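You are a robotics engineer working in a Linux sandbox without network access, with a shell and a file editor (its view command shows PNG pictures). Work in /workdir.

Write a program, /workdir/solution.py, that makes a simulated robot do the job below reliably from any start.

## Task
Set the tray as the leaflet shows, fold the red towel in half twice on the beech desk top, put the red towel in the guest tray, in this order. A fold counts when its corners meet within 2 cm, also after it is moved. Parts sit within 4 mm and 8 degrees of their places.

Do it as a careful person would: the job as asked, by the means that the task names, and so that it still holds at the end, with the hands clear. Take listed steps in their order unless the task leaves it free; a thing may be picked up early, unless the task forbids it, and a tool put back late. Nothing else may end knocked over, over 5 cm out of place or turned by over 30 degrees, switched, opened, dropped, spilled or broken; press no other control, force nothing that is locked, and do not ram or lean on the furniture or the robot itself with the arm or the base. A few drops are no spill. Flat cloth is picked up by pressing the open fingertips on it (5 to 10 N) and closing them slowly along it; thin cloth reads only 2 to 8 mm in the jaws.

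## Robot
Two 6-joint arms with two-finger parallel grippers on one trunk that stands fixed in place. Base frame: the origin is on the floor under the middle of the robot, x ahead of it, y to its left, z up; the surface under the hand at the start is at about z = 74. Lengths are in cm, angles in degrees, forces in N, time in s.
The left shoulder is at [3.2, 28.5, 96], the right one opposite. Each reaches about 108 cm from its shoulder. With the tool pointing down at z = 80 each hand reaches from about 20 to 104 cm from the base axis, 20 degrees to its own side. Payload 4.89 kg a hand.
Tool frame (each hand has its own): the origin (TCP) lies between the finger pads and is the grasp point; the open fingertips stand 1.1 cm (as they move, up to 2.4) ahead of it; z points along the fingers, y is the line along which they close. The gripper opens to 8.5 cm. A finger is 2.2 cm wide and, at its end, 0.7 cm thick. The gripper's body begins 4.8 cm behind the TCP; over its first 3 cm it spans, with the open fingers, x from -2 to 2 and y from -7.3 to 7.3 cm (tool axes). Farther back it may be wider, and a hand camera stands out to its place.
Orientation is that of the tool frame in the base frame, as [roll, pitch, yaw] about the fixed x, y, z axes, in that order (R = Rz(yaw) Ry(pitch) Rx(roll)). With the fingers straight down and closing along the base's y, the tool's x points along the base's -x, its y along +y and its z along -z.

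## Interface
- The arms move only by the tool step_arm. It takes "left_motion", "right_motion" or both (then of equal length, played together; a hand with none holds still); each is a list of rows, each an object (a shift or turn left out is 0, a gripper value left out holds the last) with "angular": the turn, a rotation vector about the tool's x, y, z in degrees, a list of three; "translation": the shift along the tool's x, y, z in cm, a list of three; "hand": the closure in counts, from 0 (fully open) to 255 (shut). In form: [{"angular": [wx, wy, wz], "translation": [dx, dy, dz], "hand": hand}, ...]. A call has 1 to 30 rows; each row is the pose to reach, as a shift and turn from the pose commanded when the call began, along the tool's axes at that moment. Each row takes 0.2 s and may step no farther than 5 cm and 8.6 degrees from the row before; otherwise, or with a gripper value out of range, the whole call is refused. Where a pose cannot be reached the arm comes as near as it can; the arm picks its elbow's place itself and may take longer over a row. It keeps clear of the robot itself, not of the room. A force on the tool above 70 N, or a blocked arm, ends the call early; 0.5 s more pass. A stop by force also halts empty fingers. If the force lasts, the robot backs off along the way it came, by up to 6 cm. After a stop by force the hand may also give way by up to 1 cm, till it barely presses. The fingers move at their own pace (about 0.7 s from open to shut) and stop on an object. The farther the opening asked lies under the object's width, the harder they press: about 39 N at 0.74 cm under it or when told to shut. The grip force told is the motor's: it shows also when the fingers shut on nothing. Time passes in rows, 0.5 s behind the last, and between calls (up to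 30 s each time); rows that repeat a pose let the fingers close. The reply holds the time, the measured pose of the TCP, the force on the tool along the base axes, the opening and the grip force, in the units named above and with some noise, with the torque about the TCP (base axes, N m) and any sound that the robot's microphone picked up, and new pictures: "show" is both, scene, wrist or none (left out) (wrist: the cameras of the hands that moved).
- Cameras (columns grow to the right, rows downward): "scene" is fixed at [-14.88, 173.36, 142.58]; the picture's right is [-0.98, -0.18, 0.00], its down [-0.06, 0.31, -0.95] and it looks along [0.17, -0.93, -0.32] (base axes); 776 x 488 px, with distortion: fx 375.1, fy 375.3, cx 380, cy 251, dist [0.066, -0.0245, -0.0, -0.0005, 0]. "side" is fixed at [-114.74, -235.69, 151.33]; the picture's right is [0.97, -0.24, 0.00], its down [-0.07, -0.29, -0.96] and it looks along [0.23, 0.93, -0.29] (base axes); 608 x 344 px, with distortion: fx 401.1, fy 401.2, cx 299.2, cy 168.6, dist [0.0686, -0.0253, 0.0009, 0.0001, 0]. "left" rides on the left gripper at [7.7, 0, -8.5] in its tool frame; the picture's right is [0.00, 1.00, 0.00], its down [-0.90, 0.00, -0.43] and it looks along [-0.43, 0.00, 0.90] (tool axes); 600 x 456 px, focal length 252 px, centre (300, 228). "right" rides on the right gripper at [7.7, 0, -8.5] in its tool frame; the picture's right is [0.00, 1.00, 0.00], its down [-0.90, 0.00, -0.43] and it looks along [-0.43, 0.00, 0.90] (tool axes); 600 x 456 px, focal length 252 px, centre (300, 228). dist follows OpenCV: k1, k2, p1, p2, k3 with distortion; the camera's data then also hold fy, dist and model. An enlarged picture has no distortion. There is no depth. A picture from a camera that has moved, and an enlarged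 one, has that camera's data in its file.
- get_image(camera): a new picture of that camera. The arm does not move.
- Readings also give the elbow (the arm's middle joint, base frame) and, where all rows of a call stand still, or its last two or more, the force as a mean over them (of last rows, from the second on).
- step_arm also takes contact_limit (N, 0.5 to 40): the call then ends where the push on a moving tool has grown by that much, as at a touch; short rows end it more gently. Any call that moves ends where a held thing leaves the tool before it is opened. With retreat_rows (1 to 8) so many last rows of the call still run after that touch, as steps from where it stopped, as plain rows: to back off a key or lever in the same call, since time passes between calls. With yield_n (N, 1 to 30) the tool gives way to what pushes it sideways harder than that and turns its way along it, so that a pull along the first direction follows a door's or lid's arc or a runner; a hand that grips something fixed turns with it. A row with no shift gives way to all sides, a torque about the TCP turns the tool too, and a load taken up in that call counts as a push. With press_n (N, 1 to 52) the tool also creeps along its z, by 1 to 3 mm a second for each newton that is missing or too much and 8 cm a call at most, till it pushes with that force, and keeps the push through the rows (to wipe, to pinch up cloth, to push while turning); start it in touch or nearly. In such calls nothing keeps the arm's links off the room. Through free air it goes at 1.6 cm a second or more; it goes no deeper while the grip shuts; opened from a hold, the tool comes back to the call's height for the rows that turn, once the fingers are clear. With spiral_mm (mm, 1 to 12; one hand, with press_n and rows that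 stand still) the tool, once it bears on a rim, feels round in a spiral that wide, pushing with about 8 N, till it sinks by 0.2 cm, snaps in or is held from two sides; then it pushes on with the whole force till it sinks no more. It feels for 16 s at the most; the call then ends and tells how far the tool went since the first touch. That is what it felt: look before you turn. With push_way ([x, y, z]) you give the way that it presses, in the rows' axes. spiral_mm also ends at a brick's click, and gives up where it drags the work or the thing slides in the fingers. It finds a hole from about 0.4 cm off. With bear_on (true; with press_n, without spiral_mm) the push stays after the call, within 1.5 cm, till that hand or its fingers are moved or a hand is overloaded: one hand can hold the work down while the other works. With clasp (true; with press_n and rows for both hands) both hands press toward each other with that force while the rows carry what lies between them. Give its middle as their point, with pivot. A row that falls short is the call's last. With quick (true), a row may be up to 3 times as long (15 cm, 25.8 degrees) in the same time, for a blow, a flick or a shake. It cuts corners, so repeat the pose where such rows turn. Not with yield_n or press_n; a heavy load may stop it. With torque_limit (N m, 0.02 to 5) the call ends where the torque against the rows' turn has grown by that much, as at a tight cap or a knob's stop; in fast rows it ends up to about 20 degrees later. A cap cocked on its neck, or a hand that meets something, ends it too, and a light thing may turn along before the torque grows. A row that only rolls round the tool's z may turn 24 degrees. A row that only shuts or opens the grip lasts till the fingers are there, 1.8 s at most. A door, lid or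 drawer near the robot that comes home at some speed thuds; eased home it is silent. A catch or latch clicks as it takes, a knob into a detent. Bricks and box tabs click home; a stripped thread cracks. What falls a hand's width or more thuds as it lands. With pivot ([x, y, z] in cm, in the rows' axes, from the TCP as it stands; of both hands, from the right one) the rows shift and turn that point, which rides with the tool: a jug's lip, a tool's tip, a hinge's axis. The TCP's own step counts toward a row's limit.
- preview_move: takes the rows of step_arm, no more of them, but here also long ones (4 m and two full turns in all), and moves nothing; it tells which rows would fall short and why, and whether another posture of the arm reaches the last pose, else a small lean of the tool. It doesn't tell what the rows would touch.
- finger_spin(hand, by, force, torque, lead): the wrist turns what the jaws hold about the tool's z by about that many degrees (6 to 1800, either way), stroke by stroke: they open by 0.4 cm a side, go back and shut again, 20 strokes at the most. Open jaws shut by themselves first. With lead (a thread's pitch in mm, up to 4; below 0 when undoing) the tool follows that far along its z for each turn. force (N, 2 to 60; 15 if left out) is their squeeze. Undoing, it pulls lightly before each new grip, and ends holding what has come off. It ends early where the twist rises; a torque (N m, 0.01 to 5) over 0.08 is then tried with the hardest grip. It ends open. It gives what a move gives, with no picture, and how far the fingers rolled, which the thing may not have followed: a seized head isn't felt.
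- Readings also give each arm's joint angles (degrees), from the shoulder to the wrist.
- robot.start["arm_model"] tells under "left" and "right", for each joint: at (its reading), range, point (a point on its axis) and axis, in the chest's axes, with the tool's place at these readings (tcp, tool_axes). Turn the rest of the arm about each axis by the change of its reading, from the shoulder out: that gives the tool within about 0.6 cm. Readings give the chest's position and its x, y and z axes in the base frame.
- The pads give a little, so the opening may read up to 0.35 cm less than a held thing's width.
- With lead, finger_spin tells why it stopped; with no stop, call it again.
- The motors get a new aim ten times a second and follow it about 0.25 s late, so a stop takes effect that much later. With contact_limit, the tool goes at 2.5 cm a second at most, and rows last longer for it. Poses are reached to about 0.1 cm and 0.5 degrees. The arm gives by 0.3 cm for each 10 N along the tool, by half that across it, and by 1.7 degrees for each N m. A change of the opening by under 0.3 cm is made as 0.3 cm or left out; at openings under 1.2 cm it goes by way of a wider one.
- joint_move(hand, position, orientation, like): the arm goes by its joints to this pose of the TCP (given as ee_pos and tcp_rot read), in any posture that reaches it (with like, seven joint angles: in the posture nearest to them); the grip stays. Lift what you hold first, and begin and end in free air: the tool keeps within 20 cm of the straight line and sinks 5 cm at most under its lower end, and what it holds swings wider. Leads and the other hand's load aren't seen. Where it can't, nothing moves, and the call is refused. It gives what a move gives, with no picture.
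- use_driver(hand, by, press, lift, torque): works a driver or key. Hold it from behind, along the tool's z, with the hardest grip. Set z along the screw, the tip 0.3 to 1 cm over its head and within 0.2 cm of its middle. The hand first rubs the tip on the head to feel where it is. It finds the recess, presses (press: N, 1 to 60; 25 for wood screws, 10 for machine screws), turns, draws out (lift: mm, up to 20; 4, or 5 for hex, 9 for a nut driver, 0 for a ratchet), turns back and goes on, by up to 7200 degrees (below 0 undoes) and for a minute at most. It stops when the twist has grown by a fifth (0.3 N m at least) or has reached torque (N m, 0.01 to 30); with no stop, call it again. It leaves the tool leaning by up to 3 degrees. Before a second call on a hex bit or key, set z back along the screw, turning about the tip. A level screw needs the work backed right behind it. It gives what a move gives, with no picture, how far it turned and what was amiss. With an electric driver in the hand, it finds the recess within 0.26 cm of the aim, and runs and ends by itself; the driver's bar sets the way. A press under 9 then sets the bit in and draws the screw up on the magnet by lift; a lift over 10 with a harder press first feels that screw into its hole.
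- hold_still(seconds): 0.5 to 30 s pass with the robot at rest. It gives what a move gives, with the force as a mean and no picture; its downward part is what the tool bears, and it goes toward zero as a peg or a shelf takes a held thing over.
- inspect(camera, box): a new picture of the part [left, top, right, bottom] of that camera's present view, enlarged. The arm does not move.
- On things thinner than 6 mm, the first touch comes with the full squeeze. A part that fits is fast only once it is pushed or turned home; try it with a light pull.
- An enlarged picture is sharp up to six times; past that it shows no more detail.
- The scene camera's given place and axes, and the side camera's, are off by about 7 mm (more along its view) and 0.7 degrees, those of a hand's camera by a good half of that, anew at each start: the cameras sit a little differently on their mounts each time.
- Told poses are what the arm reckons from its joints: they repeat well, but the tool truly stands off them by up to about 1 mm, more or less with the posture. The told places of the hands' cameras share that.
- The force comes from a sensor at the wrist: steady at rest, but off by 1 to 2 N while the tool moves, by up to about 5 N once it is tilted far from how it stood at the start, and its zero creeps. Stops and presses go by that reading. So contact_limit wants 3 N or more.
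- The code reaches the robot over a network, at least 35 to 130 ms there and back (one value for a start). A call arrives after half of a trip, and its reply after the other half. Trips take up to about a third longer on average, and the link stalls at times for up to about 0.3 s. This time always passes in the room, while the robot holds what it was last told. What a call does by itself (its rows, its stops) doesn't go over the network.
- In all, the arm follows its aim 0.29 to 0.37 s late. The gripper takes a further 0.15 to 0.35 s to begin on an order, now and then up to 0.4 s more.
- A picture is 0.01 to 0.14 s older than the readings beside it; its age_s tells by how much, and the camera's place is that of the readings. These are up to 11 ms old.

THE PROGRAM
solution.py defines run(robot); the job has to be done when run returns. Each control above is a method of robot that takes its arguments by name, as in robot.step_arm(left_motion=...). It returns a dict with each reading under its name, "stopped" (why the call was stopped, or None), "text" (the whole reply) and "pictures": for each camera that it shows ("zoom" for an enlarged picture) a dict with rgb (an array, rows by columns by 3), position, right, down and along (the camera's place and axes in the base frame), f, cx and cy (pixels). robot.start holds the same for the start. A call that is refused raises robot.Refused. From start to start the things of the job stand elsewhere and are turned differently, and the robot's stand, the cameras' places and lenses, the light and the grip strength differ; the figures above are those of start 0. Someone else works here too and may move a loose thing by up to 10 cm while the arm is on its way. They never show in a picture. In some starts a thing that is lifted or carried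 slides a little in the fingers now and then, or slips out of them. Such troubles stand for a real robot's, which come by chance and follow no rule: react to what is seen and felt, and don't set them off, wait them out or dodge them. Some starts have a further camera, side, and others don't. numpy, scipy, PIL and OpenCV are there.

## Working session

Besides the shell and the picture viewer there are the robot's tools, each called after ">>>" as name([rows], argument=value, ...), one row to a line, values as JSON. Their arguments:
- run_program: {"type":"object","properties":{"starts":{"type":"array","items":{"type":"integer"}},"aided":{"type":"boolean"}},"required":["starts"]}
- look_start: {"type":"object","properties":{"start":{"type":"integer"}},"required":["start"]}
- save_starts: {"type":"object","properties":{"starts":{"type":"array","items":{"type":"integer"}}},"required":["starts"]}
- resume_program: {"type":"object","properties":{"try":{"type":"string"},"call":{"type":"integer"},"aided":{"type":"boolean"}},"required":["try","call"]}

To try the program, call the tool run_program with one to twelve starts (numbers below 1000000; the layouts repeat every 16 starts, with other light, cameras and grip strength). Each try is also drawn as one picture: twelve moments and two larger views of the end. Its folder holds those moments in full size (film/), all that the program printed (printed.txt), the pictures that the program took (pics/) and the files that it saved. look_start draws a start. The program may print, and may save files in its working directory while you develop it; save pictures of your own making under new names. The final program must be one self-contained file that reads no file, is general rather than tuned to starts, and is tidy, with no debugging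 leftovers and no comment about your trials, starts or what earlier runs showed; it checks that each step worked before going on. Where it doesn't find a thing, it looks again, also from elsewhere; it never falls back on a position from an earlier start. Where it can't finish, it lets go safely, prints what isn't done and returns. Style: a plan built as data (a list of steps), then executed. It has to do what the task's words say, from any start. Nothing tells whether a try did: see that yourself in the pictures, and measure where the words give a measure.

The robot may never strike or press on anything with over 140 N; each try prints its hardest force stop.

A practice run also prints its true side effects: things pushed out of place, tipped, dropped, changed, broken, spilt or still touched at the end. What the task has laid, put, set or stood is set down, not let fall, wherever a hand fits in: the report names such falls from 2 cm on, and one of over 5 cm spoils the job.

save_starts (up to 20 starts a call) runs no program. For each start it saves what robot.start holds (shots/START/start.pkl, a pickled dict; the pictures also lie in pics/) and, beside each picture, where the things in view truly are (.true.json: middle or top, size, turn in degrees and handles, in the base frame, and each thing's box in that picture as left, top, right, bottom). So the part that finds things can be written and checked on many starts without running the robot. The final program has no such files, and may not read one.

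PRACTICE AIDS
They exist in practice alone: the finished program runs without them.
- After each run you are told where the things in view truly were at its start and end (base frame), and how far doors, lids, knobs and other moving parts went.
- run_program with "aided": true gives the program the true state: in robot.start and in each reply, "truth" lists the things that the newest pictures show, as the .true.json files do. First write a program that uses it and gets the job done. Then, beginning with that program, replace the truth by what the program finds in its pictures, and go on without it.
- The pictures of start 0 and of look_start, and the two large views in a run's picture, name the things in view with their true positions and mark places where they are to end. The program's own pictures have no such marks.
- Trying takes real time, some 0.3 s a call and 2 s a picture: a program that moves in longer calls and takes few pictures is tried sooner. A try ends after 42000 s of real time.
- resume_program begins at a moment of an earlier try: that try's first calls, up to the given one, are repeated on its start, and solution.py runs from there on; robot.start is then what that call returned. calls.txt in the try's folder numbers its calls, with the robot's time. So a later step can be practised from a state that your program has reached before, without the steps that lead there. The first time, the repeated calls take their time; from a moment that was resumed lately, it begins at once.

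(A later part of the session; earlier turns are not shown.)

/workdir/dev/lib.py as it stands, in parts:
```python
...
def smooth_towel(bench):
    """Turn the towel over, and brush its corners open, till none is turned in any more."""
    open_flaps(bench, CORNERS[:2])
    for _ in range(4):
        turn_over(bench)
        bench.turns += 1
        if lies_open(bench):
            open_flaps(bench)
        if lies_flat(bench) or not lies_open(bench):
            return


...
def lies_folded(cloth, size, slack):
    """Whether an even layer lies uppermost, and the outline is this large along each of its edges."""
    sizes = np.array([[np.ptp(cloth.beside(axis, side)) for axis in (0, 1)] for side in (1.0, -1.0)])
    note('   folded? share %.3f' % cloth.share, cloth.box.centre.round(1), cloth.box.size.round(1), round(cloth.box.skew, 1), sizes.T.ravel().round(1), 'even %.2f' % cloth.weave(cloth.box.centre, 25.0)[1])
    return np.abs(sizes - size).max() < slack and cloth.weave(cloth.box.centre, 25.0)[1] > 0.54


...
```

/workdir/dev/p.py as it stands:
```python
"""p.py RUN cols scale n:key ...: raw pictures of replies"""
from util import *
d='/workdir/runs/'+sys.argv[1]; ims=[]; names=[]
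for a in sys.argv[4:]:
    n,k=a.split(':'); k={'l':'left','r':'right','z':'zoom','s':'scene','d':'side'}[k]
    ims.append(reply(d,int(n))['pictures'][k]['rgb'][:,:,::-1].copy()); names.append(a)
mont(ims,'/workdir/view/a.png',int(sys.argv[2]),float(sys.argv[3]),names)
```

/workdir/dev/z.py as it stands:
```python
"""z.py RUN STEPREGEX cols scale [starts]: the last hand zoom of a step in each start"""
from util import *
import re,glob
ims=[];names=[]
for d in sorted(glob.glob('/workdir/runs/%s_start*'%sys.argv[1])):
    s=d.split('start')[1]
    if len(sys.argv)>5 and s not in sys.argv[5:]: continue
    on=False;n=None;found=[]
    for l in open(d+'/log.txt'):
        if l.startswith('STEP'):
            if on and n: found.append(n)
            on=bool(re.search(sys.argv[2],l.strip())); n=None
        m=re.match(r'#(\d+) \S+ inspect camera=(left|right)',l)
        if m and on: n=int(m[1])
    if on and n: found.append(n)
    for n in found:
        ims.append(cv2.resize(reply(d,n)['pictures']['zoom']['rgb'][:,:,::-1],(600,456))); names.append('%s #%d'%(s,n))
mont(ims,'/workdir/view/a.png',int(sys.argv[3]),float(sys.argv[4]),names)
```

>>> run_program(starts=[124,125,126,127,128,129,130,131,132,133,134,135], aided=true)

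```text
start 124: the program ran to its end; ended at 431 s after 175 calls; force stops 0; side effects: none; picture: runs/059_start124/film.png
truly, at the start (base frame, cm): clay cup middle [82.0, -17.1, 77.6], turned -37.0 degrees; tea strainer middle [90.6, -7.4, 76.4], turned -94.0 degrees; clay lid middle [72.0, -10.8, 75.5], turned 74.0 degrees; sugar pot middle [64.0, -23.6, 76.8], turned -155.0 degrees; red towel middle [78.2, 21.3, 76.1], its own corners [[72.0, 18.8, 74.1], [78.0, 11.3, 74.1], [82.8, 35.0, 74.1], [69.2, 23.8, 74.1]], 29% lying open; beech desk top top [87.8, -6.0, 74.0], turned -90.0 degrees; guest tray top [74.0, -40.5, 74.5], turned -90.0 degrees; guest tray middle [79.6, -40.5, 75.0], turned -90.0 degrees
truly, at the end (base frame, cm): clay cup middle [92.1, -45.0, 78.1], turned -37.0 degrees; tea strainer middle [92.1, -44.8, 80.1], turned -95.0 degrees; clay lid middle [92.1, -44.8, 83.4], turned 74.0 degrees; sugar pot middle [92.1, -35.4, 77.3], turned -148.0 degrees; red towel middle [73.4, -42.0, 75.2], its own corners [[64.6, -34.3, 74.6], [64.8, -35.0, 74.8], [64.0, -35.3, 74.9], [64.2, -35.3, 75.1]], 25% lying open; beech desk top top [87.8, -6.0, 74.0], turned -90.0 degrees; guest tray top [74.0, -40.5, 74.5], turned -90.0 degrees; guest tray middle [79.6, -40.5, 75.0], turned -90.0 degrees

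start 125: the program ran to its end; ended at 1182 s after 437 calls; force stops 0; side effects: none; picture: runs/059_start125/film.png
truly, at the start (base frame, cm): clay cup middle [84.1, -1.3, 77.6], turned 124.0 degrees; tea strainer middle [72.6, 2.6, 76.4], turned -61.0 degrees; clay lid middle [72.5, -18.4, 75.5], turned 6.0 degrees; sugar pot middle [83.2, -11.5, 76.8], turned 102.0 degrees; red towel middle [77.0, 26.1, 75.9], its own corners [[69.7, 25.3, 74.3], [73.7, 16.1, 74.1], [89.7, 36.4, 74.1], [72.5, 31.1, 74.7]], 31% lying open; beech desk top top [87.8, -1.0, 74.0], turned -90.0 degrees; guest tray top [74.0, -35.5, 74.5], turned -90.0 degrees; guest tray middle [79.6, -35.5, 75.0], turned -90.0 degrees
truly, at the end (base frame, cm): clay cup middle [92.2, -40.0, 78.1], turned 104.0 degrees; tea strainer middle [92.1, -40.0, 80.1], turned -61.0 degrees; clay lid middle [92.1, -40.0, 83.4], turned 6.0 degrees; sugar pot middle [92.0, -30.5, 77.3], turned 106.0 degrees; red towel middle [81.9, 8.3, 74.7], its own corners [[86.1, 22.5, 76.6], [78.3, 18.0, 74.5], [87.4, -15.2, 74.1], [65.0, -1.0, 75.2]], 56% lying open; beech desk top top [87.8, -1.0, 74.0], turned -90.0 degrees; guest tray top [74.0, -35.5, 74.5], turned -90.0 degrees; guest tray middle [79.6, -35.5, 75.0], turned -90.0 degrees
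setback in 'fold it in half': the towel does not lie as it should
setback in 'fold it in half again': the towel does not lie as it should
setback in 'spread the towel out': the towel does not lie as it should
stopped instead of spreading again

start 126: the program ran to its end; ended at 467 s after 188 calls; force stops 0; side effects: none; picture: runs/059_start126/film.png
truly, at the start (base frame, cm): clay cup middle [64.3, -3.0, 77.6], turned -98.0 degrees; tea strainer middle [69.6, -14.8, 76.4], turned -72.0 degrees; clay lid middle [80.1, -14.7, 75.5], turned 71.0 degrees; sugar pot middle [91.7, -22.8, 76.8], turned 68.0 degrees; red towel middle [79.4, 18.8, 76.2], its own corners [[73.5, 21.8, 74.1], [75.7, 12.5, 74.1], [92.3, 24.4, 74.1], [73.7, 23.8, 74.1]], 26% lying open; beech desk top top [87.8, -6.0, 74.0], turned -90.0 degrees; guest tray top [74.0, -40.5, 74.5], turned -90.0 degrees
truly, at the end (base frame, cm): clay cup middle [92.1, -45.0, 78.1], turned -98.0 degrees; tea strainer middle [92.2, -44.8, 80.1], turned -72.0 degrees; clay lid middle [92.3, -44.7, 83.4], turned 72.0 degrees; sugar pot middle [92.1, -35.5, 77.3], turned 73.0 degrees; red towel middle [72.4, -42.2, 75.0], its own corners [[63.8, -34.6, 75.4], [63.8, -34.9, 74.9], [63.8, -35.2, 74.7], [64.4, -34.2, 74.6]], 26% lying open; beech desk top top [87.8, -6.0, 74.0], turned -90.0 degrees; guest tray top [74.0, -40.5, 74.5], turned -90.0 degrees; guest tray middle [79.6, -40.5, 75.0], turned -90.0 degrees

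start 127: the program ran to its end; ended at 872 s after 345 calls; force stops 0; side effects: none; picture: runs/059_start127/film.png
truly, at the start (base frame, cm): clay cup middle [91.0, -3.0, 77.6], turned -171.0 degrees; tea strainer middle [77.9, -11.0, 76.4], turned -62.0 degrees; clay lid middle [81.6, 0.3, 75.5], turned 166.0 degrees; sugar pot middle [86.2, -14.8, 76.8], turned 110.0 degrees; red towel middle [87.2, 32.0, 75.6], its own corners [[81.0, 31.5, 74.8], [84.6, 22.3, 74.1], [100.3, 44.1, 74.1], [87.1, 48.9, 74.1]], 37% lying open; beech desk top top [92.8, 4.0, 74.0], turned -90.0 degrees; guest tray top [79.0, -30.5, 74.5], turned -90.0 degrees; guest tray middle [84.6, -30.5, 75.0], turned -90.0 degrees
truly, at the end (base frame, cm): clay cup middle [97.0, -35.0, 78.1], turned -171.0 degrees; tea strainer middle [96.9, -35.1, 80.1], turned -62.0 degrees; clay lid middle [97.0, -35.1, 83.4], turned 166.0 degrees; sugar pot middle [97.0, -25.5, 77.3], turned 115.0 degrees; red towel middle [83.2, 3.8, 74.6], its own corners [[89.7, 24.4, 74.1], [69.6, 20.5, 74.4], [74.6, -9.6, 74.4], [82.9, -12.9, 75.7]], 65% lying open; beech desk top top [92.8, 4.0, 74.0], turned -90.0 degrees; guest tray top [79.0, -30.5, 74.5], turned -90.0 degrees; guest tray middle [84.6, -30.5, 75.0], turned -90.0 degrees
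setback in 'lay it in the tray': the towel does not lie as it should
setback in 'fold it in half': the towel does not lie as it should
setback in 'spread the towel out': the hands were stopped: stopped in row 3 (left hand): the held thing left the tool; the commanded pose is now the measured one
stopped instead of spreading again

start 128: the program ran to its end; ended at 887 s after 371 calls; force stops 0; side effects: none; picture: runs/059_start128/film.png
truly, at the start (base frame, cm): clay cup middle [91.3, -10.9, 77.6], turned -79.0 degrees; tea strainer middle [79.3, -21.7, 76.4], turned -9.0 degrees; clay lid middle [60.8, -13.8, 75.5], turned -113.0 degrees; sugar pot middle [68.9, -14.8, 76.8], turned -89.0 degrees; red towel middle [72.8, 24.9, 75.5], its own corners [[66.2, 23.9, 74.1], [69.5, 15.1, 74.1], [86.0, 35.8, 74.1], [71.0, 42.4, 74.1]], 42% lying open; beech desk top top [87.8, -6.0, 74.0], turned -90.0 degrees; guest tray top [74.0, -40.5, 74.5], turned -90.0 degrees; guest tray middle [79.6, -40.5, 75.0], turned -90.0 degrees
truly, at the end (base frame, cm): clay cup middle [92.2, -45.0, 78.1], turned -79.0 degrees; tea strainer middle [92.1, -44.9, 80.1], turned -11.0 degrees; clay lid middle [92.2, -45.0, 83.4], turned -113.0 degrees; sugar pot middle [92.0, -35.4, 77.3], turned -80.0 degrees; red towel middle [72.9, -41.6, 74.9], its own corners [[63.6, -35.1, 75.3], [63.5, -35.1, 75.2], [63.6, -34.7, 75.0], [63.8, -34.4, 74.6]], 27% lying open; beech desk top top [87.8, -6.0, 74.0], turned -90.0 degrees; guest tray top [74.0, -40.5, 74.5], turned -90.0 degrees; guest tray middle [79.6, -40.5, 75.0], turned -90.0 degrees
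setback in 'lay it in the tray': the towel does not lie as it should

start 129: the program ran to its end; ended at 433 s after 182 calls; force stops 0; side effects: none; picture: runs/059_start129/film.png
truly, at the start (base frame, cm): clay cup middle [71.5, -27.1, 77.6], turned 155.0 degrees; tea strainer middle [82.7, -26.6, 76.4], turned -173.0 degrees; clay lid middle [64.7, -17.9, 75.5], turned 22.0 degrees; sugar pot middle [87.7, -17.8, 76.8], turned -62.0 degrees; red towel middle [80.9, 11.9, 75.8], its own corners [[72.4, 11.2, 75.2], [78.4, 2.6, 74.1], [93.9, 21.8, 74.1], [77.5, 28.7, 74.1]], 42% lying open; beech desk top top [87.8, -11.0, 74.0], turned -90.0 degrees; guest tray top [74.0, -45.5, 74.5], turned -90.0 degrees; guest tray middle [79.6, -45.5, 75.0], turned -90.0 degrees
truly, at the end (base frame, cm): clay cup middle [92.1, -50.0, 78.1], turned 155.0 degrees; tea strainer middle [92.1, -50.0, 80.1], turned -170.0 degrees; clay lid middle [92.1, -50.1, 83.4], turned 18.0 degrees; sugar pot middle [92.1, -40.6, 77.3], turned -56.0 degrees; red towel middle [72.7, -46.9, 74.9], its own corners [[63.7, -39.8, 75.0], [63.6, -39.6, 74.6], [63.7, -40.1, 75.3], [63.7, -39.9, 75.2]], 27% lying open; beech desk top top [87.8, -11.0, 74.0], turned -90.0 degrees; guest tray top [74.0, -45.5, 74.5], turned -90.0 degrees; guest tray middle [79.6, -45.5, 75.0], turned -90.0 degrees

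start 130: the program ran to its end; ended at 748 s after 312 calls; force stops 0; side effects: none; picture: runs/059_start130/film.png
truly, at the start (base frame, cm): clay cup middle [92.0, -15.7, 77.6], turned 84.0 degrees; tea strainer middle [73.7, -0.6, 76.4], turned 70.0 degrees; clay lid middle [74.0, -18.0, 75.5], turned 50.0 degrees; sugar pot middle [88.1, -7.7, 76.8], turned 123.0 degrees; red towel middle [75.7, 28.5, 75.7], its own corners [[67.7, 24.5, 74.1], [75.7, 18.7, 74.1], [79.2, 41.4, 74.1], [66.3, 33.5, 74.1]], 32% lying open; beech desk top top [87.8, -1.0, 74.0], turned -90.0 degrees; guest tray top [74.0, -35.5, 74.5], turned -90.0 degrees; guest tray middle [79.6, -35.5, 75.0], turned -90.0 degrees
truly, at the end (base frame, cm): clay cup middle [92.2, -40.0, 78.1], turned 94.0 degrees; tea strainer middle [92.2, -39.9, 80.1], turned 70.0 degrees; clay lid middle [92.2, -39.9, 83.4], turned 50.0 degrees; sugar pot middle [92.0, -30.5, 77.3], turned 128.0 degrees; red towel middle [73.0, -36.9, 74.9], its own corners [[63.5, -30.0, 74.7], [63.7, -29.8, 74.6], [64.0, -29.9, 75.5], [64.0, -30.5, 74.9]], 27% lying open; beech desk top top [87.8, -1.0, 74.0], turned -90.0 degrees; guest tray top [74.0, -35.5, 74.5], turned -90.0 degrees; guest tray middle [79.6, -35.5, 75.0], turned -90.0 degrees
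setback in 'lay it in the tray': the towel does not lie as it should

start 131: the program ran to its end; ended at 459 s after 196 calls; force stops 0; side effects: none; picture: runs/059_start131/film.png
truly, at the start (base frame, cm): clay cup middle [82.2, -17.9, 77.6], turned -1.0 degrees; tea strainer middle [72.3, -5.4, 76.4], turned -6.0 degrees; clay lid middle [65.8, -24.4, 75.5], turned 88.0 degrees; sugar pot middle [87.5, -24.8, 76.8], turned 178.0 degrees; red towel middle [78.1, 27.8, 75.8], its own corners [[70.7, 29.1, 74.1], [73.6, 19.3, 74.1], [90.2, 36.5, 74.1], [80.0, 42.7, 74.2]], 33% lying open; beech desk top top [87.8, -6.0, 74.0], turned -90.0 degrees; guest tray top [74.0, -40.5, 74.5], turned -90.0 degrees; guest tray middle [79.6, -40.5, 75.0], turned -90.0 degrees; guest tray leaflet middle [104.3, 5.0, 87.3], turned -82.0 degrees
truly, at the end (base frame, cm): clay cup middle [92.2, -45.0, 78.1], turned -1.0 degrees; tea strainer middle [92.2, -44.8, 80.1], turned -6.0 degrees; clay lid middle [92.3, -44.7, 83.4], turned 89.0 degrees; sugar pot middle [92.0, -35.5, 77.3], turned -172.0 degrees; red towel middle [72.7, -42.4, 75.2], its own corners [[63.9, -34.3, 74.6], [64.3, -35.0, 74.8], [64.1, -35.2, 74.9], [64.3, -35.1, 75.3]], 26% lying open; beech desk top top [87.8, -6.0, 74.0], turned -90.0 degrees; guest tray top [74.0, -40.5, 74.5], turned -90.0 degrees; guest tray middle [79.6, -40.5, 75.0], turned -90.0 degrees

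start 132: the program ran to its end; ended at 473 s after 186 calls; force stops 0; side effects: none; picture: runs/059_start132/film.png
truly, at the start (base frame, cm): clay cup middle [89.7, -16.5, 77.6], turned 9.0 degrees; tea strainer middle [76.1, -21.8, 76.4], turned -131.0 degrees; clay lid middle [64.5, -9.8, 75.5], turned 168.0 degrees; sugar pot middle [78.2, -13.1, 76.8], turned -149.0 degrees; red towel middle [78.2, 17.1, 75.7], its own corners [[71.7, 15.3, 74.1], [76.5, 7.4, 74.1], [88.9, 26.3, 74.1], [73.6, 33.4, 74.1]], 36% lying open; beech desk top top [87.8, -6.0, 74.0], turned -90.0 degrees; guest tray top [74.0, -40.5, 74.5], turned -90.0 degrees; guest tray middle [79.6, -40.5, 75.0], turned -90.0 degrees
truly, at the end (base frame, cm): clay cup middle [92.1, -44.9, 78.1], turned 11.0 degrees; tea strainer middle [92.1, -44.8, 80.1], turned -151.0 degrees; clay lid middle [92.1, -44.8, 83.4], turned 168.0 degrees; sugar pot middle [92.0, -35.5, 77.3], turned -145.0 degrees; red towel middle [72.6, -42.1, 75.1], its own corners [[64.0, -34.3, 74.6], [64.0, -34.4, 74.8], [63.9, -34.8, 74.9], [64.3, -34.8, 75.7]], 26% lying open; beech desk top top [87.8, -6.0, 74.0], turned -90.0 degrees; guest tray top [74.0, -40.5, 74.5], turned -90.0 degrees; guest tray middle [79.6, -40.5, 75.0], turned -90.0 degrees
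once more: the clay cup is not where it was

start 133: the program ran to its end; ended at 510 s after 209 calls; force stops 0; side effects: none; picture: runs/059_start133/film.png
truly, at the start (base frame, cm): clay cup middle [84.5, -23.9, 77.6], turned -34.0 degrees; tea strainer middle [74.6, -9.5, 76.4], turned -85.0 degrees; clay lid middle [71.9, -18.8, 75.5], turned 94.0 degrees; sugar pot middle [83.0, -13.6, 76.8], turned 22.0 degrees; red towel middle [81.9, 25.1, 75.9], its own corners [[73.5, 22.8, 74.1], [80.5, 15.5, 74.1], [90.8, 37.2, 74.1], [75.0, 34.7, 75.5]], 31% lying open; beech desk top top [87.8, -6.0, 74.0], turned -90.0 degrees; guest tray top [74.0, -40.5, 74.5], turned -90.0 degrees; guest tray middle [79.6, -40.5, 75.0], turned -90.0 degrees
truly, at the end (base frame, cm): clay cup middle [92.1, -44.9, 78.1], turned -33.0 degrees; tea strainer middle [92.1, -44.9, 80.1], turned -85.0 degrees; clay lid middle [92.2, -44.8, 83.4], turned 97.0 degrees; sugar pot middle [92.1, -35.4, 77.3], turned 27.0 degrees; red towel middle [73.1, -41.8, 74.9], its own corners [[64.1, -34.9, 75.4], [64.0, -35.1, 75.2], [64.0, -34.8, 75.1], [64.1, -34.5, 74.6]], 26% lying open; beech desk top top [87.8, -6.0, 74.0], turned -90.0 degrees; guest tray top [74.0, -40.5, 74.5], turned -90.0 degrees; guest tray middle [79.6, -40.5, 75.0], turned -90.0 degrees
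once more: the right hand was stopped: stopped in row 5 (right hand): the held thing left the tool; the commanded pose is now the measured one

start 134: the program ran to its end; ended at 515 s after 212 calls; force stops 0; side effects: none; picture: runs/059_start134/film.png
truly, at the start (base frame, cm): clay cup middle [89.5, -15.3, 77.6], turned 175.0 degrees; tea strainer middle [89.2, -4.9, 76.4], turned 32.0 degrees; clay lid middle [69.2, -18.0, 75.5], turned -125.0 degrees; sugar pot middle [79.1, -23.5, 76.8], turned -153.0 degrees; red towel middle [81.5, 23.8, 75.7], its own corners [[74.1, 16.3, 74.1], [84.9, 15.6, 74.1], [86.3, 40.2, 74.1], [69.9, 29.2, 74.1]], 37% lying open; guest tray top [79.0, -40.5, 74.5], turned -90.0 degrees; guest tray middle [84.6, -40.5, 75.0], turned -90.0 degrees
truly, at the end (base frame, cm): clay cup middle [97.1, -45.0, 78.1], turned -155.0 degrees; tea strainer middle [97.0, -45.1, 80.1], turned 32.0 degrees; clay lid middle [97.1, -45.1, 83.4], turned -125.0 degrees; sugar pot middle [97.0, -35.5, 77.3], turned -148.0 degrees; red towel middle [78.4, -41.7, 75.0], its own corners [[68.8, -35.1, 75.7], [68.5, -35.0, 74.9], [69.6, -35.2, 74.8], [69.3, -35.1, 74.6]], 27% lying open; beech desk top top [92.8, -6.0, 74.0], turned -90.0 degrees; guest tray top [79.0, -40.5, 74.5], turned -90.0 degrees; guest tray middle [84.6, -40.5, 75.0], turned -90.0 degrees
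setback in 'spread the towel out': the towel is not in the left hand

start 135: the program ran to its end; ended at 442 s after 185 calls; force stops 0; side effects: none; picture: runs/059_start135/film.png
truly, at the start (base frame, cm): clay cup middle [77.9, -9.0, 77.6], turned 172.0 degrees; tea strainer middle [74.5, 1.7, 76.4], turned -169.0 degrees; clay lid middle [67.6, -20.4, 75.5], turned 95.0 degrees; sugar pot middle [86.2, -10.3, 76.8], turned 37.0 degrees; red towel middle [77.7, 31.7, 75.9], its own corners [[68.5, 29.3, 74.4], [75.3, 21.2, 74.1], [89.0, 43.5, 74.1], [72.0, 47.5, 74.1]], 37% lying open; beech desk top top [87.8, -1.0, 74.0], turned -90.0 degrees; guest tray top [74.0, -35.5, 74.5], turned -90.0 degrees; guest tray middle [79.6, -35.5, 75.0], turned -90.0 degrees
truly, at the end (base frame, cm): clay cup middle [92.1, -40.1, 78.1], turned 172.0 degrees; tea strainer middle [92.1, -40.1, 80.1], turned -169.0 degrees; clay lid middle [92.1, -40.1, 83.4], turned 95.0 degrees; sugar pot middle [92.0, -30.5, 77.3], turned 42.0 degrees; red towel middle [73.2, -36.7, 75.1], its own corners [[64.9, -29.1, 74.9], [64.9, -28.9, 74.6], [64.1, -30.0, 75.4], [64.3, -30.2, 75.2]], 26% lying open; beech desk top top [87.8, -1.0, 74.0], turned -90.0 degrees; guest tray top [74.0, -35.5, 74.5], turned -90.0 degrees; guest tray middle [79.6, -35.5, 75.0], turned -90.0 degrees
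```

```bash
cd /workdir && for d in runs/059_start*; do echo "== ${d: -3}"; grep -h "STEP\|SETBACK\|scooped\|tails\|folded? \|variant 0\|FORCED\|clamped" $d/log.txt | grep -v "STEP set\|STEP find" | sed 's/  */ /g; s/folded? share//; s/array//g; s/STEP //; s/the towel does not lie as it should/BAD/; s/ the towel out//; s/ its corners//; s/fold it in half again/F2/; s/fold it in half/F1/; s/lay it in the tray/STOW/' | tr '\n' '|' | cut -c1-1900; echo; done
```

```text
== 124
spread|smooth| clamped [0.2, 0.2]|F1| clamped [0.15, 0.2]| tails [26.4 26.4] [([-1.66, -0.75]), ([ 0.11, -1.25])]| tails [28.1 26.4] [([ 0.3, -0. ]), ([ 0.1, -0.5])]|  0.501 [61.7 10.3] [13.6 39.5] -2.1 [13.5 12.7 40. 39.3] even 0.63|F2| clamped [0.24]| variant 0 0| scooped 0.36|  0.252 [61. -0.] [13.8 19.4] 2.3 [14.1 13.5 19.5 19.4] even 0.65|STOW| clamped [0.44]|  0.275 [ 73.7 -42.4] [19.9 14.6] -3.6 [20.2 19.4 14.8 15.7] even 0.62|

== 125
spread|smooth| clamped [0.2, 0.2]|F1| clamped [0.2, 0.2]| tails [26.4 26.4] [([-0.05, -0.5 ]), ([-0.09, -0.25])]|  0.462 [61.3 10.1] [12.3 39.2] -0.9 [12.8 12. 39.5 39.2] even 0.62|SETBACK BAD|spread|smooth| clamped [0.2, 0.17]| clamped [0.17, 0.23]|F1| clamped [0.2, 0.2]| tails [26.4 26.4] [([-1.65, -0.88]), ([-0.09, -0.37])]| tails [28. 26.5] [([ 0.31, -0.13]), ([0.09, 0.38])]|  0.494 [61.8 10.6] [13.4 39.3] -0.6 [13.1 13. 39.8 39.3] even 0.62|F2| clamped [0.23]| variant 0 0| scooped 0.52|  0.242 [61.1 0.4] [13.7 18.8] -0.8 [14.1 13.3 18.3 19. ] even 0.62|SETBACK BAD|  0.246 [61.1 0.4] [13.7 18.8] -0.8 [14.3 13.3 18.5 19. ] even 0.62|spread|SETBACK BAD|spread|

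== 126
spread|smooth| clamped [0.16, 0.19]|F1| clamped [0.19, 0.16]| tails [26.4 26.4] [([0.09, 1.12]), ([-1.89, 1.25])]| tails [26.4 28.3] [([0.21, 0.25]), ([0.51, 0.25])]|  0.507 [61.6 10.8] [13.7 39.5] 1.0 [13.5 13.2 40.1 39.5] even 0.63|F2| clamped [0.26]| variant 0 2| scooped 0.64|  0.256 [61.5 1.1] [13.8 19.6] 3.1 [14. 13.7 19.5 19.6] even 0.63|STOW| clamped [0.38]|  0.278 [ 72.7 -42.6] [20.2 14.9] -6.1 [20.2 20.1 14.6 15.4] even 0.58|

== 127
spread|smooth| clamped [0.15, 0.2]|F1| clamped [0.2, 0.2]| tails [26.4 26.4] [([ 0.04, -0.38]), ([0.22, 0.13])]|  0.486 [66.4 10.4] [13.2 39.2] 0.1 [13.5 13. 39.5 39.2] even 0.62|F2| clamped [0.25]| variant 0 2| scooped 0.47|  0.239 [66. 0.4] [13.2 19.2] 4.3 [13.6 13.2 19.1 19.2] even 0.64|STOW| clamped [0.4]|  0.267 [ 78.2 -32.5] [19.9 14.1] -1.6 [20. 19.7 14. 14.9] even 0.62| FORCED|SETBACK BAD|  0.277 [ 78.4 -32.4] [20.3 14.2] -1.7 [20.3 20.2 14.3 15. ] even 0.62|  0.277 [ 78.4 -32.4] [20.3 14.2] -1.7 [20.3 20.2 14.3 15. ] even 0.62|spread|smooth| clamped [0.15, 0.15]|F1| clamped [0.2, 0.2]| tails [26.4 26.4] [([ 0.07, -0.63]), ([-0.13, -0.37])]|  0.440 [66.2 9.9] [12.1 39.2] 0.7 [12.5 11. 39. 39.5] even 0.64|SETBACK BAD|spread|SETBACK the hands were stopped: stopped in row 3 (left hand): the held thing left the tool; the commanded pose is now the measured one|spread|

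== 128
spread|smooth| clamped [0.15, 0.15]|F1| clamped [0.15, 0.15]| tails [26.4 26.4] [([-1.52, -0. ]), ([ 0.18, -0.25])]| tails [27.9 26.4] [([0.21, 0.5 ]), ([0.17, 0.25])]|  0.497 [61.7 11.1] [13.5 39.3] -0.5 [13.5 13.1 39.7 39.2] even 0.63|F2| clamped [0.24]| variant 0 0| scooped 0.41|  0.256 [61.3 1.2] [13.8 19.6] 2.9 [14. 13.5 19.5 19.8] even 0.64|STOW| clamped [0.41]|  0.279 [ 73.8 -42. ] [20.1 14.6] -1.6 [20.3 20. 14.5 15.2] even 0.60| FORCED|SETBACK BAD|  0.290 [ 73.9 -42.1] [20.5 14.9] -1.6 [20.6 20.5 14.8 15.3] even 0.60|  0.290 [ 73.9 -42.1] [20.5 14.9] -1.6 [20.6 20.5 14.8 15.3] even 0.60|spread|smooth| clamped [0.15, 0.2]|F1| clamped [0.2, 0.15]| tails [26.4 26.4] [([0.27, 0.5 ]), ([0.27, 0.5 ])]|  0.496 [61.6 11.1] [13.7 39.3] -0.1 [13. 13. 39.6 39.4] even 0.64|F2| clamped [0.24]| variant 0 0| scooped 0.44|  0.249 [61.1 1.1] [13.7 19.2] 3.5 [14. 13.3 18.9 19.6] even 0.62|STOW| clamped [0.41]|  0.278 [ 73.3 -42.1] [20. 14.6] -1.1 [20.2 19.8 14.5 15.3] even 0.59|

== 129
spread|smooth| clamped [0.16, 0.16]|F1| clamped [0.19, 0.19]| tails [26.4 26.4] [([-0.17, -0.13]), ([-0.03, -0.12])]|  0.492 [61.4 10.5] [13.2 39.5] 0.4 [13.3 13.3 39.5 39.5] even 0.63|F2| clamped [0.24]| variant 0 2| scooped 0.24| scooped 0.43|  0.239 [60.7 0.7] [13.2 19.1] 4.7 [13.5 13.3 19.1 19.1] even 0.65|STOW| clamped [0.41]|  0.270 [ 72.9 -47.5] [19.9 14.4] -2.5 [19.8 19.8 14.2 14.5] even 0.61|

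== 130
spread|smooth| clamped [0.19, 0.19]|F1| clamped [0.19, 0.19]| tails [26.4 26.4] [([0.03, 0.37]), ([0.14, 0.13])]|  0.492 [61.6 10.8] [13.3 39.5] 0.1 [13.3 13.2 40. 39.1] even 0.62|F2| clamped [0.29]| variant 0 2| scooped 0.45|  0.249 [61.1 0.8] [13.6 19.4] 1.5 [13.8 13.7 19.3 19.4] even 0.63|STOW| clamped [0.45]|  0.277 [ 73.5 -37.3] [20. 14.6] -4.7 [20.1 19.6 14.6 15.3] even 0.61| FORCED|SETBACK BAD|  0.289 [ 73.7 -37.3] [20.4 15. ] -4.6 [20.5 19.9 14.9 15.8] even 0.60|  0.289 [ 73.7 -37.3] [20.4 15. ] -4.6 [20.5 19.9 14.9 15.8] even 0.60|spread|smooth| clamped [0.19, 0.19]|F1| clamped [0.19, 0.19]| tails [26.4 26.4] [([-1.76, -0.75]), ([ 0.07, -0.75])]| tails [28.2 26.4] [([ 0.27, -0. ]), ([0.13, 0.25])]|  0.499 [62.1 10.5] [13.5 39.4] -0.8 [13.3 13. 39.8 39.3] even 0.61|F2| clamped [0.24]| variant 0 2| scooped 0.61|  0.247 [61.3 0.6] [13.5 19.3] 1.3 [13.9 13.5 19.2 19.2] even 0.64|STOW| clamped [0.45]|  0.269 [ 73.1 -37.3] [19.9 14.2] -2.2 [20. 19.8 14.5 15. ] even 0.59|

== 131
spread|smooth| clamped [0.21, 0.25]| clamped [0.21, 0.21]|F1| clamped [0.15, 0.21]| tails [26.4 26.4] [([ 0.09, -0.13]), ([-0.11, -0.37])]|  0.486 [61.3 10.3] [13.2 39.5] -0.4 [13. 12.7 39.5 39.5] even 0.65|F2| clamped [0.29]| variant 0 1| scooped 0.47|  0.247 [60.7 0.3] [13.7 19.1] 3.0 [14.2 13.5 19.2 18.9] even 0.63|STOW| clamped [0.44]|  0.273 [ 72.8 -42.9] [19.5 14.9] -4.9 [19.6 19.1 14.6 15.6] even 0.60|

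== 132
spread|smooth| clamped [0.21, 0.21]|F1| clamped [0.15, 0.21]| tails [26.4 26.4] [([0.23, 0.25]), ([-0.01, -0.25])]|  0.479 [61.4 10.5] [13.1 39.1] -0.9 [12.8 12.5 39.5 39. ] even 0.63|F2| clamped [0.24]| variant 0 1| scooped 0.36|  0.242 [60.5 0.4] [13.5 19. ] 3.1 [13.8 13.3 19. 19. ] even 0.63|STOW| clamped [0.45]|  0.268 [ 72.7 -42.6] [19.8 14.7] -6.1 [19.9 19. 14.6 14.2] even 0.60|

== 133
spread|smooth| clamped [0.16, 0.16]|F1| clamped [0.2, 0.16]| tails [26.4 26.4] [([0.17, 0.25]), ([ 0.14, -0.25])]|  0.496 [61.7 10.5] [13.5 39. ] -0.0 [13.2 13.1 39.8 39. ] even 0.64|F2| clamped [0.23]| variant 0 1| scooped 0.86|  0.255 [61.2 0.8] [13.8 19.5] 2.8 [14. 13.7 19.3 19.6] even 0.64|STOW| clamped [0.39]|  0.277 [ 73.4 -42.2] [20. 14.6] -2.0 [20.2 20. 14.5 15.1] even 0.61|

== 134
spread|SETBACK the towel is not in the left hand|spread|smooth| clamped [0.19, 0.19]|F1| clamped [0.19, 0.19]| tails [26.4 26.4] [([-0.07, 0.12]), ([-0.03, 0.38])]|  0.487 [66.4 10.9] [13.3 39.3] 0.0 [12.9 13.2 39.7 39.3] even 0.65|F2| clamped [0.29]| variant 0 1| scooped 0.32| scooped 0.45|  0.255 [65.6 0.1] [14.1 19.2] -1.9 [14. 13.9 19.3 19.5] even 0.57|STOW| clamped [0.38]|  0.277 [ 78.4 -42. ] [20.3 14.4] -1.7 [20.3 19.9 14.3 14.5] even 0.57|

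== 135
spread|smooth| clamped [0.16, 0.2]|F1| clamped [0.16, 0.2]| tails [26.4 26.4] [([-1.84, -0.88]), ([ 0.29, -1. ])]| tails [28.2 26.4] [([0.1 , 0.12]), ([ 0.34, -0.12])]|  0.499 [62. 10.5] [13.5 39.5] -0.0 [13.2 13.5 39.8 39.5] even 0.61|F2| clamped [0.32]| variant 0 1| scooped 0.64|  0.249 [61.9 0.3] [13.7 19.5] 2.6 [14. 13.7 19.3 19.7] even 0.64|STOW| clamped [0.4]|  0.266 [ 73.5 -37.2] [19.4 14.3] -2.2 [19.3 19.5 14.4 15.6] even 0.61|
```

```bash
cd /workdir && python dev/q1.py 059_start125 v | cut -c1-260 | head -42; python dev/q1.py 059_start127 v | cut -c1-260 | tail -22; cd dev; python z.py 059 "in half" 6 0.52 124 125 127 134 126
```

```text
== 059_start125
  z0 Lt 0.0 Lb 0.6 Rt 0.0 Rb 1.0
  #150 Lb(+25.2,+25.3,+0.6) t-b(-27.2,-0.1,-1.8) Rb(+24.7,-14.1,+0.8) t-b(-26.8,+0.1,-1.7)
  #152 Lb(+25.1,+25.2,+0.6) t-b(-27.0,+0.0,-1.9) Rb(+24.4,-14.2,+0.9) t-b(-26.7,+0.5,-1.8) | corners [([54.42, 25.5 ]), ([ 54.39, -14. ])] stripe -0.37
  #156 Lb(+25.1,+25.2,+0.6) t-b(-27.6,+0.0,-0.4) Rb(+24.4,-14.2,+0.9) t-b(-27.1,+0.6,-0.7)
  #157 Lb(+25.1,+25.2,+0.6) t-b(-27.6,+0.0,-0.5) Rb(+24.4,-14.2,+0.9) t-b(-27.1,+0.6,-0.8)
  #158 Lb(+25.1,+25.2,+0.6) t-b(-27.4,+0.0,+0.0) Rb(+24.4,-14.2,+0.9) t-b(-27.0,+0.6,-0.6)
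  #160 Lb(+25.1,+25.2,+0.6) t-b(-27.3,+0.1,+0.2) Rb(+24.4,-14.2,+0.9) t-b(-26.9,+0.5,+0.0) | clamped [0.2, 0.2]
  #161 Lb(+23.1,+25.1,+0.5) t-b(-19.1,+0.1,+15.6) Rb(+22.5,-13.9,+0.9) t-b(-18.7,+0.3,+15.4)
  #162 Lb(-3.7,+29.7,+2.4) t-b(-1.6,+0.3,+27.5) Rb(-1.7,-8.8,+3.2) t-b(-3.8,-0.1,+27.1)
  #163 Lb(-2.0,+29.9,-1.2) t-b(+23.9,+0.1,+4.2) Rb(-1.5,-9.5,-1.4) t-b(+23.3,+0.7,+4.7)
  #164 Lb(-1.9,+29.9,-1.3) t-b(+12.6,+0.1,+11.8) Rb(-1.5,-9.5,-1.4) t-b(+12.1,+0.7,+12.2) | tails [26.4 26.4] [([-0.05, -0.5 ]), ([-0.09, -0.25])]
  #165 Lb(-3.0,+29.8,-1.1) t-b(+1.2,-0.2,+3.3) Rb(-1.3,-9.3,-3.0) t-b(-0.6,+0.1,+5.4)
  #166 Lb(-2.4,+29.9,-1.8) t-b(+0.9,-0.5,+4.6) Rb(-1.1,-9.4,-3.1) t-b(-1.0,+0.9,+5.8)
  #167 Lb(-2.4,+29.9,-1.8) t-b(+0.1,-0.3,+1.3) Rb(-1.1,-9.4,-3.1) t-b(-1.6,+0.3,+2.4) | 0.462 [61.3 10.1] [12.3 39.2] -0.9 [12.8 12. 39.5 39.2] even 0.62 | SETBACK the towel does not lie as it should | flat? share 0.45 [12.3 38.8]
  spread the towel out
  z0 Lt 0.0 Lb 0.0 Rt 0.2 Rb 0.1
  #260 Lb(+25.5,+25.5,+0.0) t-b(-27.4,+0.2,-1.2) Rb(+24.9,-13.6,+0.0) t-b(-27.1,-0.6,-0.9)
  #262 Lb(+25.4,+25.5,+0.0) t-b(-27.2,+0.1,-1.3) Rb(+24.7,-13.6,+0.0) t-b(-27.0,-0.4,-1.1) | corners [([54.77, 25.75]), ([ 54.54, -14. ])] stripe -0.44
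  #266 Lb(+25.4,+25.5,+0.0) t-b(-27.8,+0.1,+0.2) Rb(+24.7,-13.6,+0.0) t-b(-27.3,-0.4,+0.7)
  #267 Lb(+25.4,+25.5,+0.0) t-b(-27.8,+0.0,+0.1) Rb(+24.7,-13.6,+0.0) t-b(-27.3,-0.4,+0.6)
  #268 Lb(+25.4,+25.5,+0.0) t-b(-27.7,+0.1,+0.3) Rb(+24.7,-13.6,+0.0) t-b(-27.1,-0.5,+0.8)
  #270 Lb(+25.4,+25.5,+0.0) t-b(-27.6,+0.1,+0.7) Rb(+24.7,-13.6,+0.0) t-b(-27.2,-0.4,+0.8) | clamped [0.2, 0.2]
  #271 Lb(+23.2,+25.3,+0.0) t-b(-19.2,+0.2,+16.1) Rb(+22.7,-13.5,+0.0) t-b(-18.8,-0.4,+16.2)
  #272 Lb(-4.1,+30.2,+2.4) t-b(-1.1,-0.2,+27.9) Rb(-3.3,-8.9,+2.9) t-b(-2.0,-0.4,+27.4)
  #273 Lb(-2.2,+29.5,-2.9) t-b(+24.4,+0.6,+5.8) Rb(-1.9,-9.8,-0.7) t-b(+23.9,+0.5,+3.8)
  #274 Lb(-1.8,+29.5,-3.4) t-b(+12.5,+0.6,+14.2) Rb(-1.9,-9.8,-0.7) t-b(+12.6,+0.5,+11.5) | tails [26.4 26.4] [([-1.65, -0.88]), ([-0.09, -0.37])]
  #275 Lb(-2.0,+30.5,-0.7) t-b(+25.9,-0.4,+3.6) Rb(-1.9,-8.9,-0.7) t-b(+24.0,-0.4,+3.9)
  #276 Lb(-2.0,+30.4,-0.9) t-b(+12.7,-0.4,+11.7) Rb(-1.9,-8.9,-0.7) t-b(+12.5,-0.4,+11.5) | tails [28. 26.5] [([ 0.31, -0.13]), ([0.09, 0.38])]
  #277 Lb(-2.0,+30.4,-1.0) t-b(+0.3,-0.2,+3.1) Rb(-2.5,-8.8,-0.6) t-b(+0.7,-0.3,+2.9)
  #278 Lb(-2.0,+30.4,-0.9) t-b(+0.4,-0.4,+2.9) Rb(-2.5,-8.8,-0.6) t-b(+1.0,-0.2,+3.2)
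  #279 Lb(-2.0,+30.5,-0.9) t-b(+0.0,-0.3,+0.4) Rb(-2.3,-8.7,-1.1) t-b(-0.3,-0.3,+0.9) | 0.494 [61.8 10.6] [13.4 39.3] -0.6 [13.1 13. 39.8 39.3] even 0.62 | corners [([55.07, 30.25]), ([54.47, -9. ])]
  #284 Lb(-2.3,+30.4,+0.4) t-b(+0.2,-0.2,+0.1) Rb(-2.3,-8.7,-1.1) t-b(-0.3,-0.3,+0.9)
  #285 Lb(-2.3,+30.4,+0.3) t-b(+0.2,-0.2,+0.2) Rb(-2.3,-8.7,-1.1) t-b(-0.3,-0.3,+0.9)
  #286 Lb(-2.1,+30.5,+0.5) t-b(+0.1,-0.2,+0.1) Rb(-2.3,-8.7,-1.1) t-b(-0.3,-0.3,+0.9)
  #288 Lb(-2.1,+30.4,+0.9) t-b(+0.1,-0.2,+0.1) Rb(-2.3,-8.7,-1.1) t-b(-0.3,-0.3,+0.9) | clamped [0.23] | variant 0 0 | scooped 0.52
  #294 Lb(-1.2,+10.6,+15.7) t-b(-0.2,-0.1,-0.5) Rb(-2.0,-8.7,-0.9) t-b(-0.2,-0.3,+0.8)
  #296 ALL 3.3 @(-2.1,-8.8,-0.8) Rt(-0.3,-0.3,+1.1) Lt(+0.1,+0.3,+3.1) Lb(+0.2,-0.6,+3.2)
  #297 ALL 3.3 @(-2.1,-8.8,-0.8) Rt(-0.3,-0.3,+1.1) Lt(+0.1,+0.3,+3.1) Lb(+0.1,-0.6,+3.2)
  #299 ALL 3.2 @(-2.2,-8.8,-0.8) Rt(-0.2,-0.2,+1.1) Lt(+0.1,+0.2,+3.1) Lb(+0.1,-0.7,+3.1)
  #300 ALL 3.2 @(-2.2,-8.8,-0.8) Rt(-0.2,-0.3,+0.9) Lt(+0.2,+0.0,+3.2) Lb(+0.2,-0.8,+3.1)
  #301 ALL 1.4 @(-2.2,-8.8,-0.9) Rt(-0.2,-0.3,+1.1) Lt(-0.4,+0.1,+1.2) Lb(-0.4,-0.6,+1.2) | 0.242 [61.1 0.4] [13.7 18.8] -0.8 [14.1 13.3 18.3 19. ] even 0.62 | SETBACK the towel does not lie as it should | 0.246 [61.1 0.4] [13.7 18.8] -0.8 [14.3 13.3 18.5 19. 
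  #170 ALL 0.9 @(-2.4,-9.4,+0.5) Rt(+0.0,-0.3,+0.2) Lt(+0.2,-0.3,+0.3) Lb(+0.3,-0.7,+0.5)
  #172 ALL 0.8 @(-2.3,-9.4,+0.9) Rt(+0.0,-0.2,+0.1) Lt(+0.2,-0.3,+0.2) Lb(+0.2,-0.7,+0.3) | clamped [0.4]
  #173 ALL 0.9 @(+24.8,-36.9,+27.3) Rt(+0.0,-0.1,+0.2) Lt(-0.2,-0.6,+0.2) Lb(-0.3,-0.7,+0.5)
  #175 ALL 0.9 @(+7.7,-25.4,+3.3) Rt(-0.1,-0.1,+0.2) Lt(-0.3,-0.6,+0.2) Lb(-0.5,-0.6,+0.5)
  #177 ALL 1.2 @(+7.8,-25.6,+3.4) Rt(+0.1,-0.3,+0.5) Lt(-0.1,-0.7,+0.6) Lb(-0.2,-0.8,+0.9)
  #178 ALL 1.0 @(+6.7,-24.6,+0.5) Rt(-0.2,-0.2,+0.2) Lt(-0.2,-0.8,+0.4) Lb(-0.3,-0.8,+0.6) | 0.267 [ 78.2 -32.5] [19.9 14.1] -1.6 [20. 19.7 14. 14.9] even 0.62 | variant 1 0 | FORCED | SETBACK the towel does not lie as it should | 0.277 [ 78.4 -32.4] [20.3 14.
  spread the towel out
  z0 Lt 0.3 Lb 0.9 Rt 0.8 Rb 0.1
  #274 Lb(+24.5,+25.4,+0.9) t-b(-27.1,+0.2,-1.1) Rb(+25.1,-13.6,+0.1) t-b(-27.1,+0.2,+0.9)
  #276 Lb(+24.5,+25.4,+0.9) t-b(-27.1,+0.2,-1.4) Rb(+25.0,-13.6,+0.1) t-b(-27.1,+0.2,+0.6) | corners [([59.42, 25.75]), ([ 59.49, -13.5 ])] stripe -0.42
  #280 Lb(+24.5,+25.4,+0.9) t-b(-27.1,+0.1,-0.3) Rb(+25.0,-13.6,+0.1) t-b(-26.7,+0.2,+1.2)
  #281 Lb(+24.5,+25.4,+0.9) t-b(-27.1,+0.1,-0.4) Rb(+25.0,-13.6,+0.1) t-b(-26.6,+0.3,+1.2)
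  #282 Lb(+24.5,+25.4,+0.9) t-b(-26.9,+0.2,-0.2) Rb(+25.0,-13.6,+0.1) t-b(-26.5,+0.2,+1.1)
  #284 Lb(+24.5,+25.4,+0.9) t-b(-26.9,+0.2,+0.0) Rb(+25.0,-13.6,+0.1) t-b(-26.6,-0.2,+0.4) | clamped [0.2, 0.2]
  #285 Lb(+21.9,+25.3,+0.9) t-b(-18.0,+0.2,+15.6) Rb(+22.9,-13.4,+0.1) t-b(-18.5,-0.3,+15.6)
  #286 Lb(-3.3,+29.7,+3.4) t-b(-2.1,+0.1,+27.0) Rb(-3.5,-9.3,+2.4) t-b(-1.7,+0.0,+27.1)
  #287 Lb(-1.1,+29.7,-1.5) t-b(+23.0,+0.2,+4.8) Rb(-2.4,-9.6,-0.9) t-b(+24.4,+0.2,+3.3)
  #288 Lb(-1.0,+29.7,-1.6) t-b(+11.6,+0.2,+12.5) Rb(-2.3,-9.6,-1.1) t-b(+13.1,+0.3,+11.1) | tails [26.4 26.4] [([ 0.07, -0.63]), ([-0.13, -0.37])]
  #289 Lb(-2.0,+29.8,-1.7) t-b(+0.2,-0.4,+4.1) Rb(-0.8,-8.9,-5.2) t-b(-0.6,-0.9,+6.9)
  #290 Lb(-1.4,+29.8,-2.0) t-b(-0.1,-0.8,+5.1) Rb(-1.1,-8.9,-5.2) t-b(+0.3,-0.5,+7.9)
  #291 Lb(-1.4,+29.8,-2.1) t-b(-1.1,-0.5,+1.9) Rb(-1.1,-8.9,-5.2) t-b(-0.9,-0.8,+5.7) | 0.440 [66.2 9.9] [12.1 39.2] 0.7 [12.5 11. 39. 39.5] even 0.64 | SETBACK the towel does not lie as it should | flat? share 0.43 [11.8 38.9]
  spread the towel out
```

View /workdir/view/a.png

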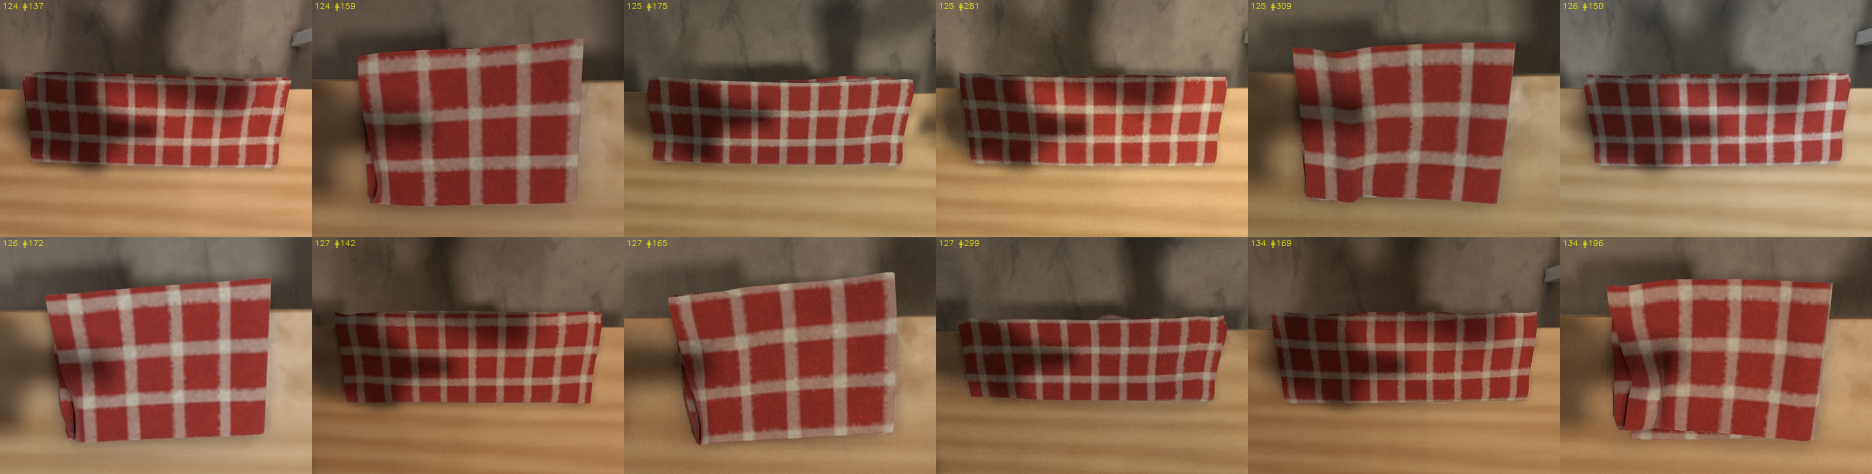

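```bash
cd /workdir/dev && python p.py 059_start125 4 0.75 164:l 164:r 165:l 165:r 276:l 276:r 277:l 277:r
```

```text
(no output)
```

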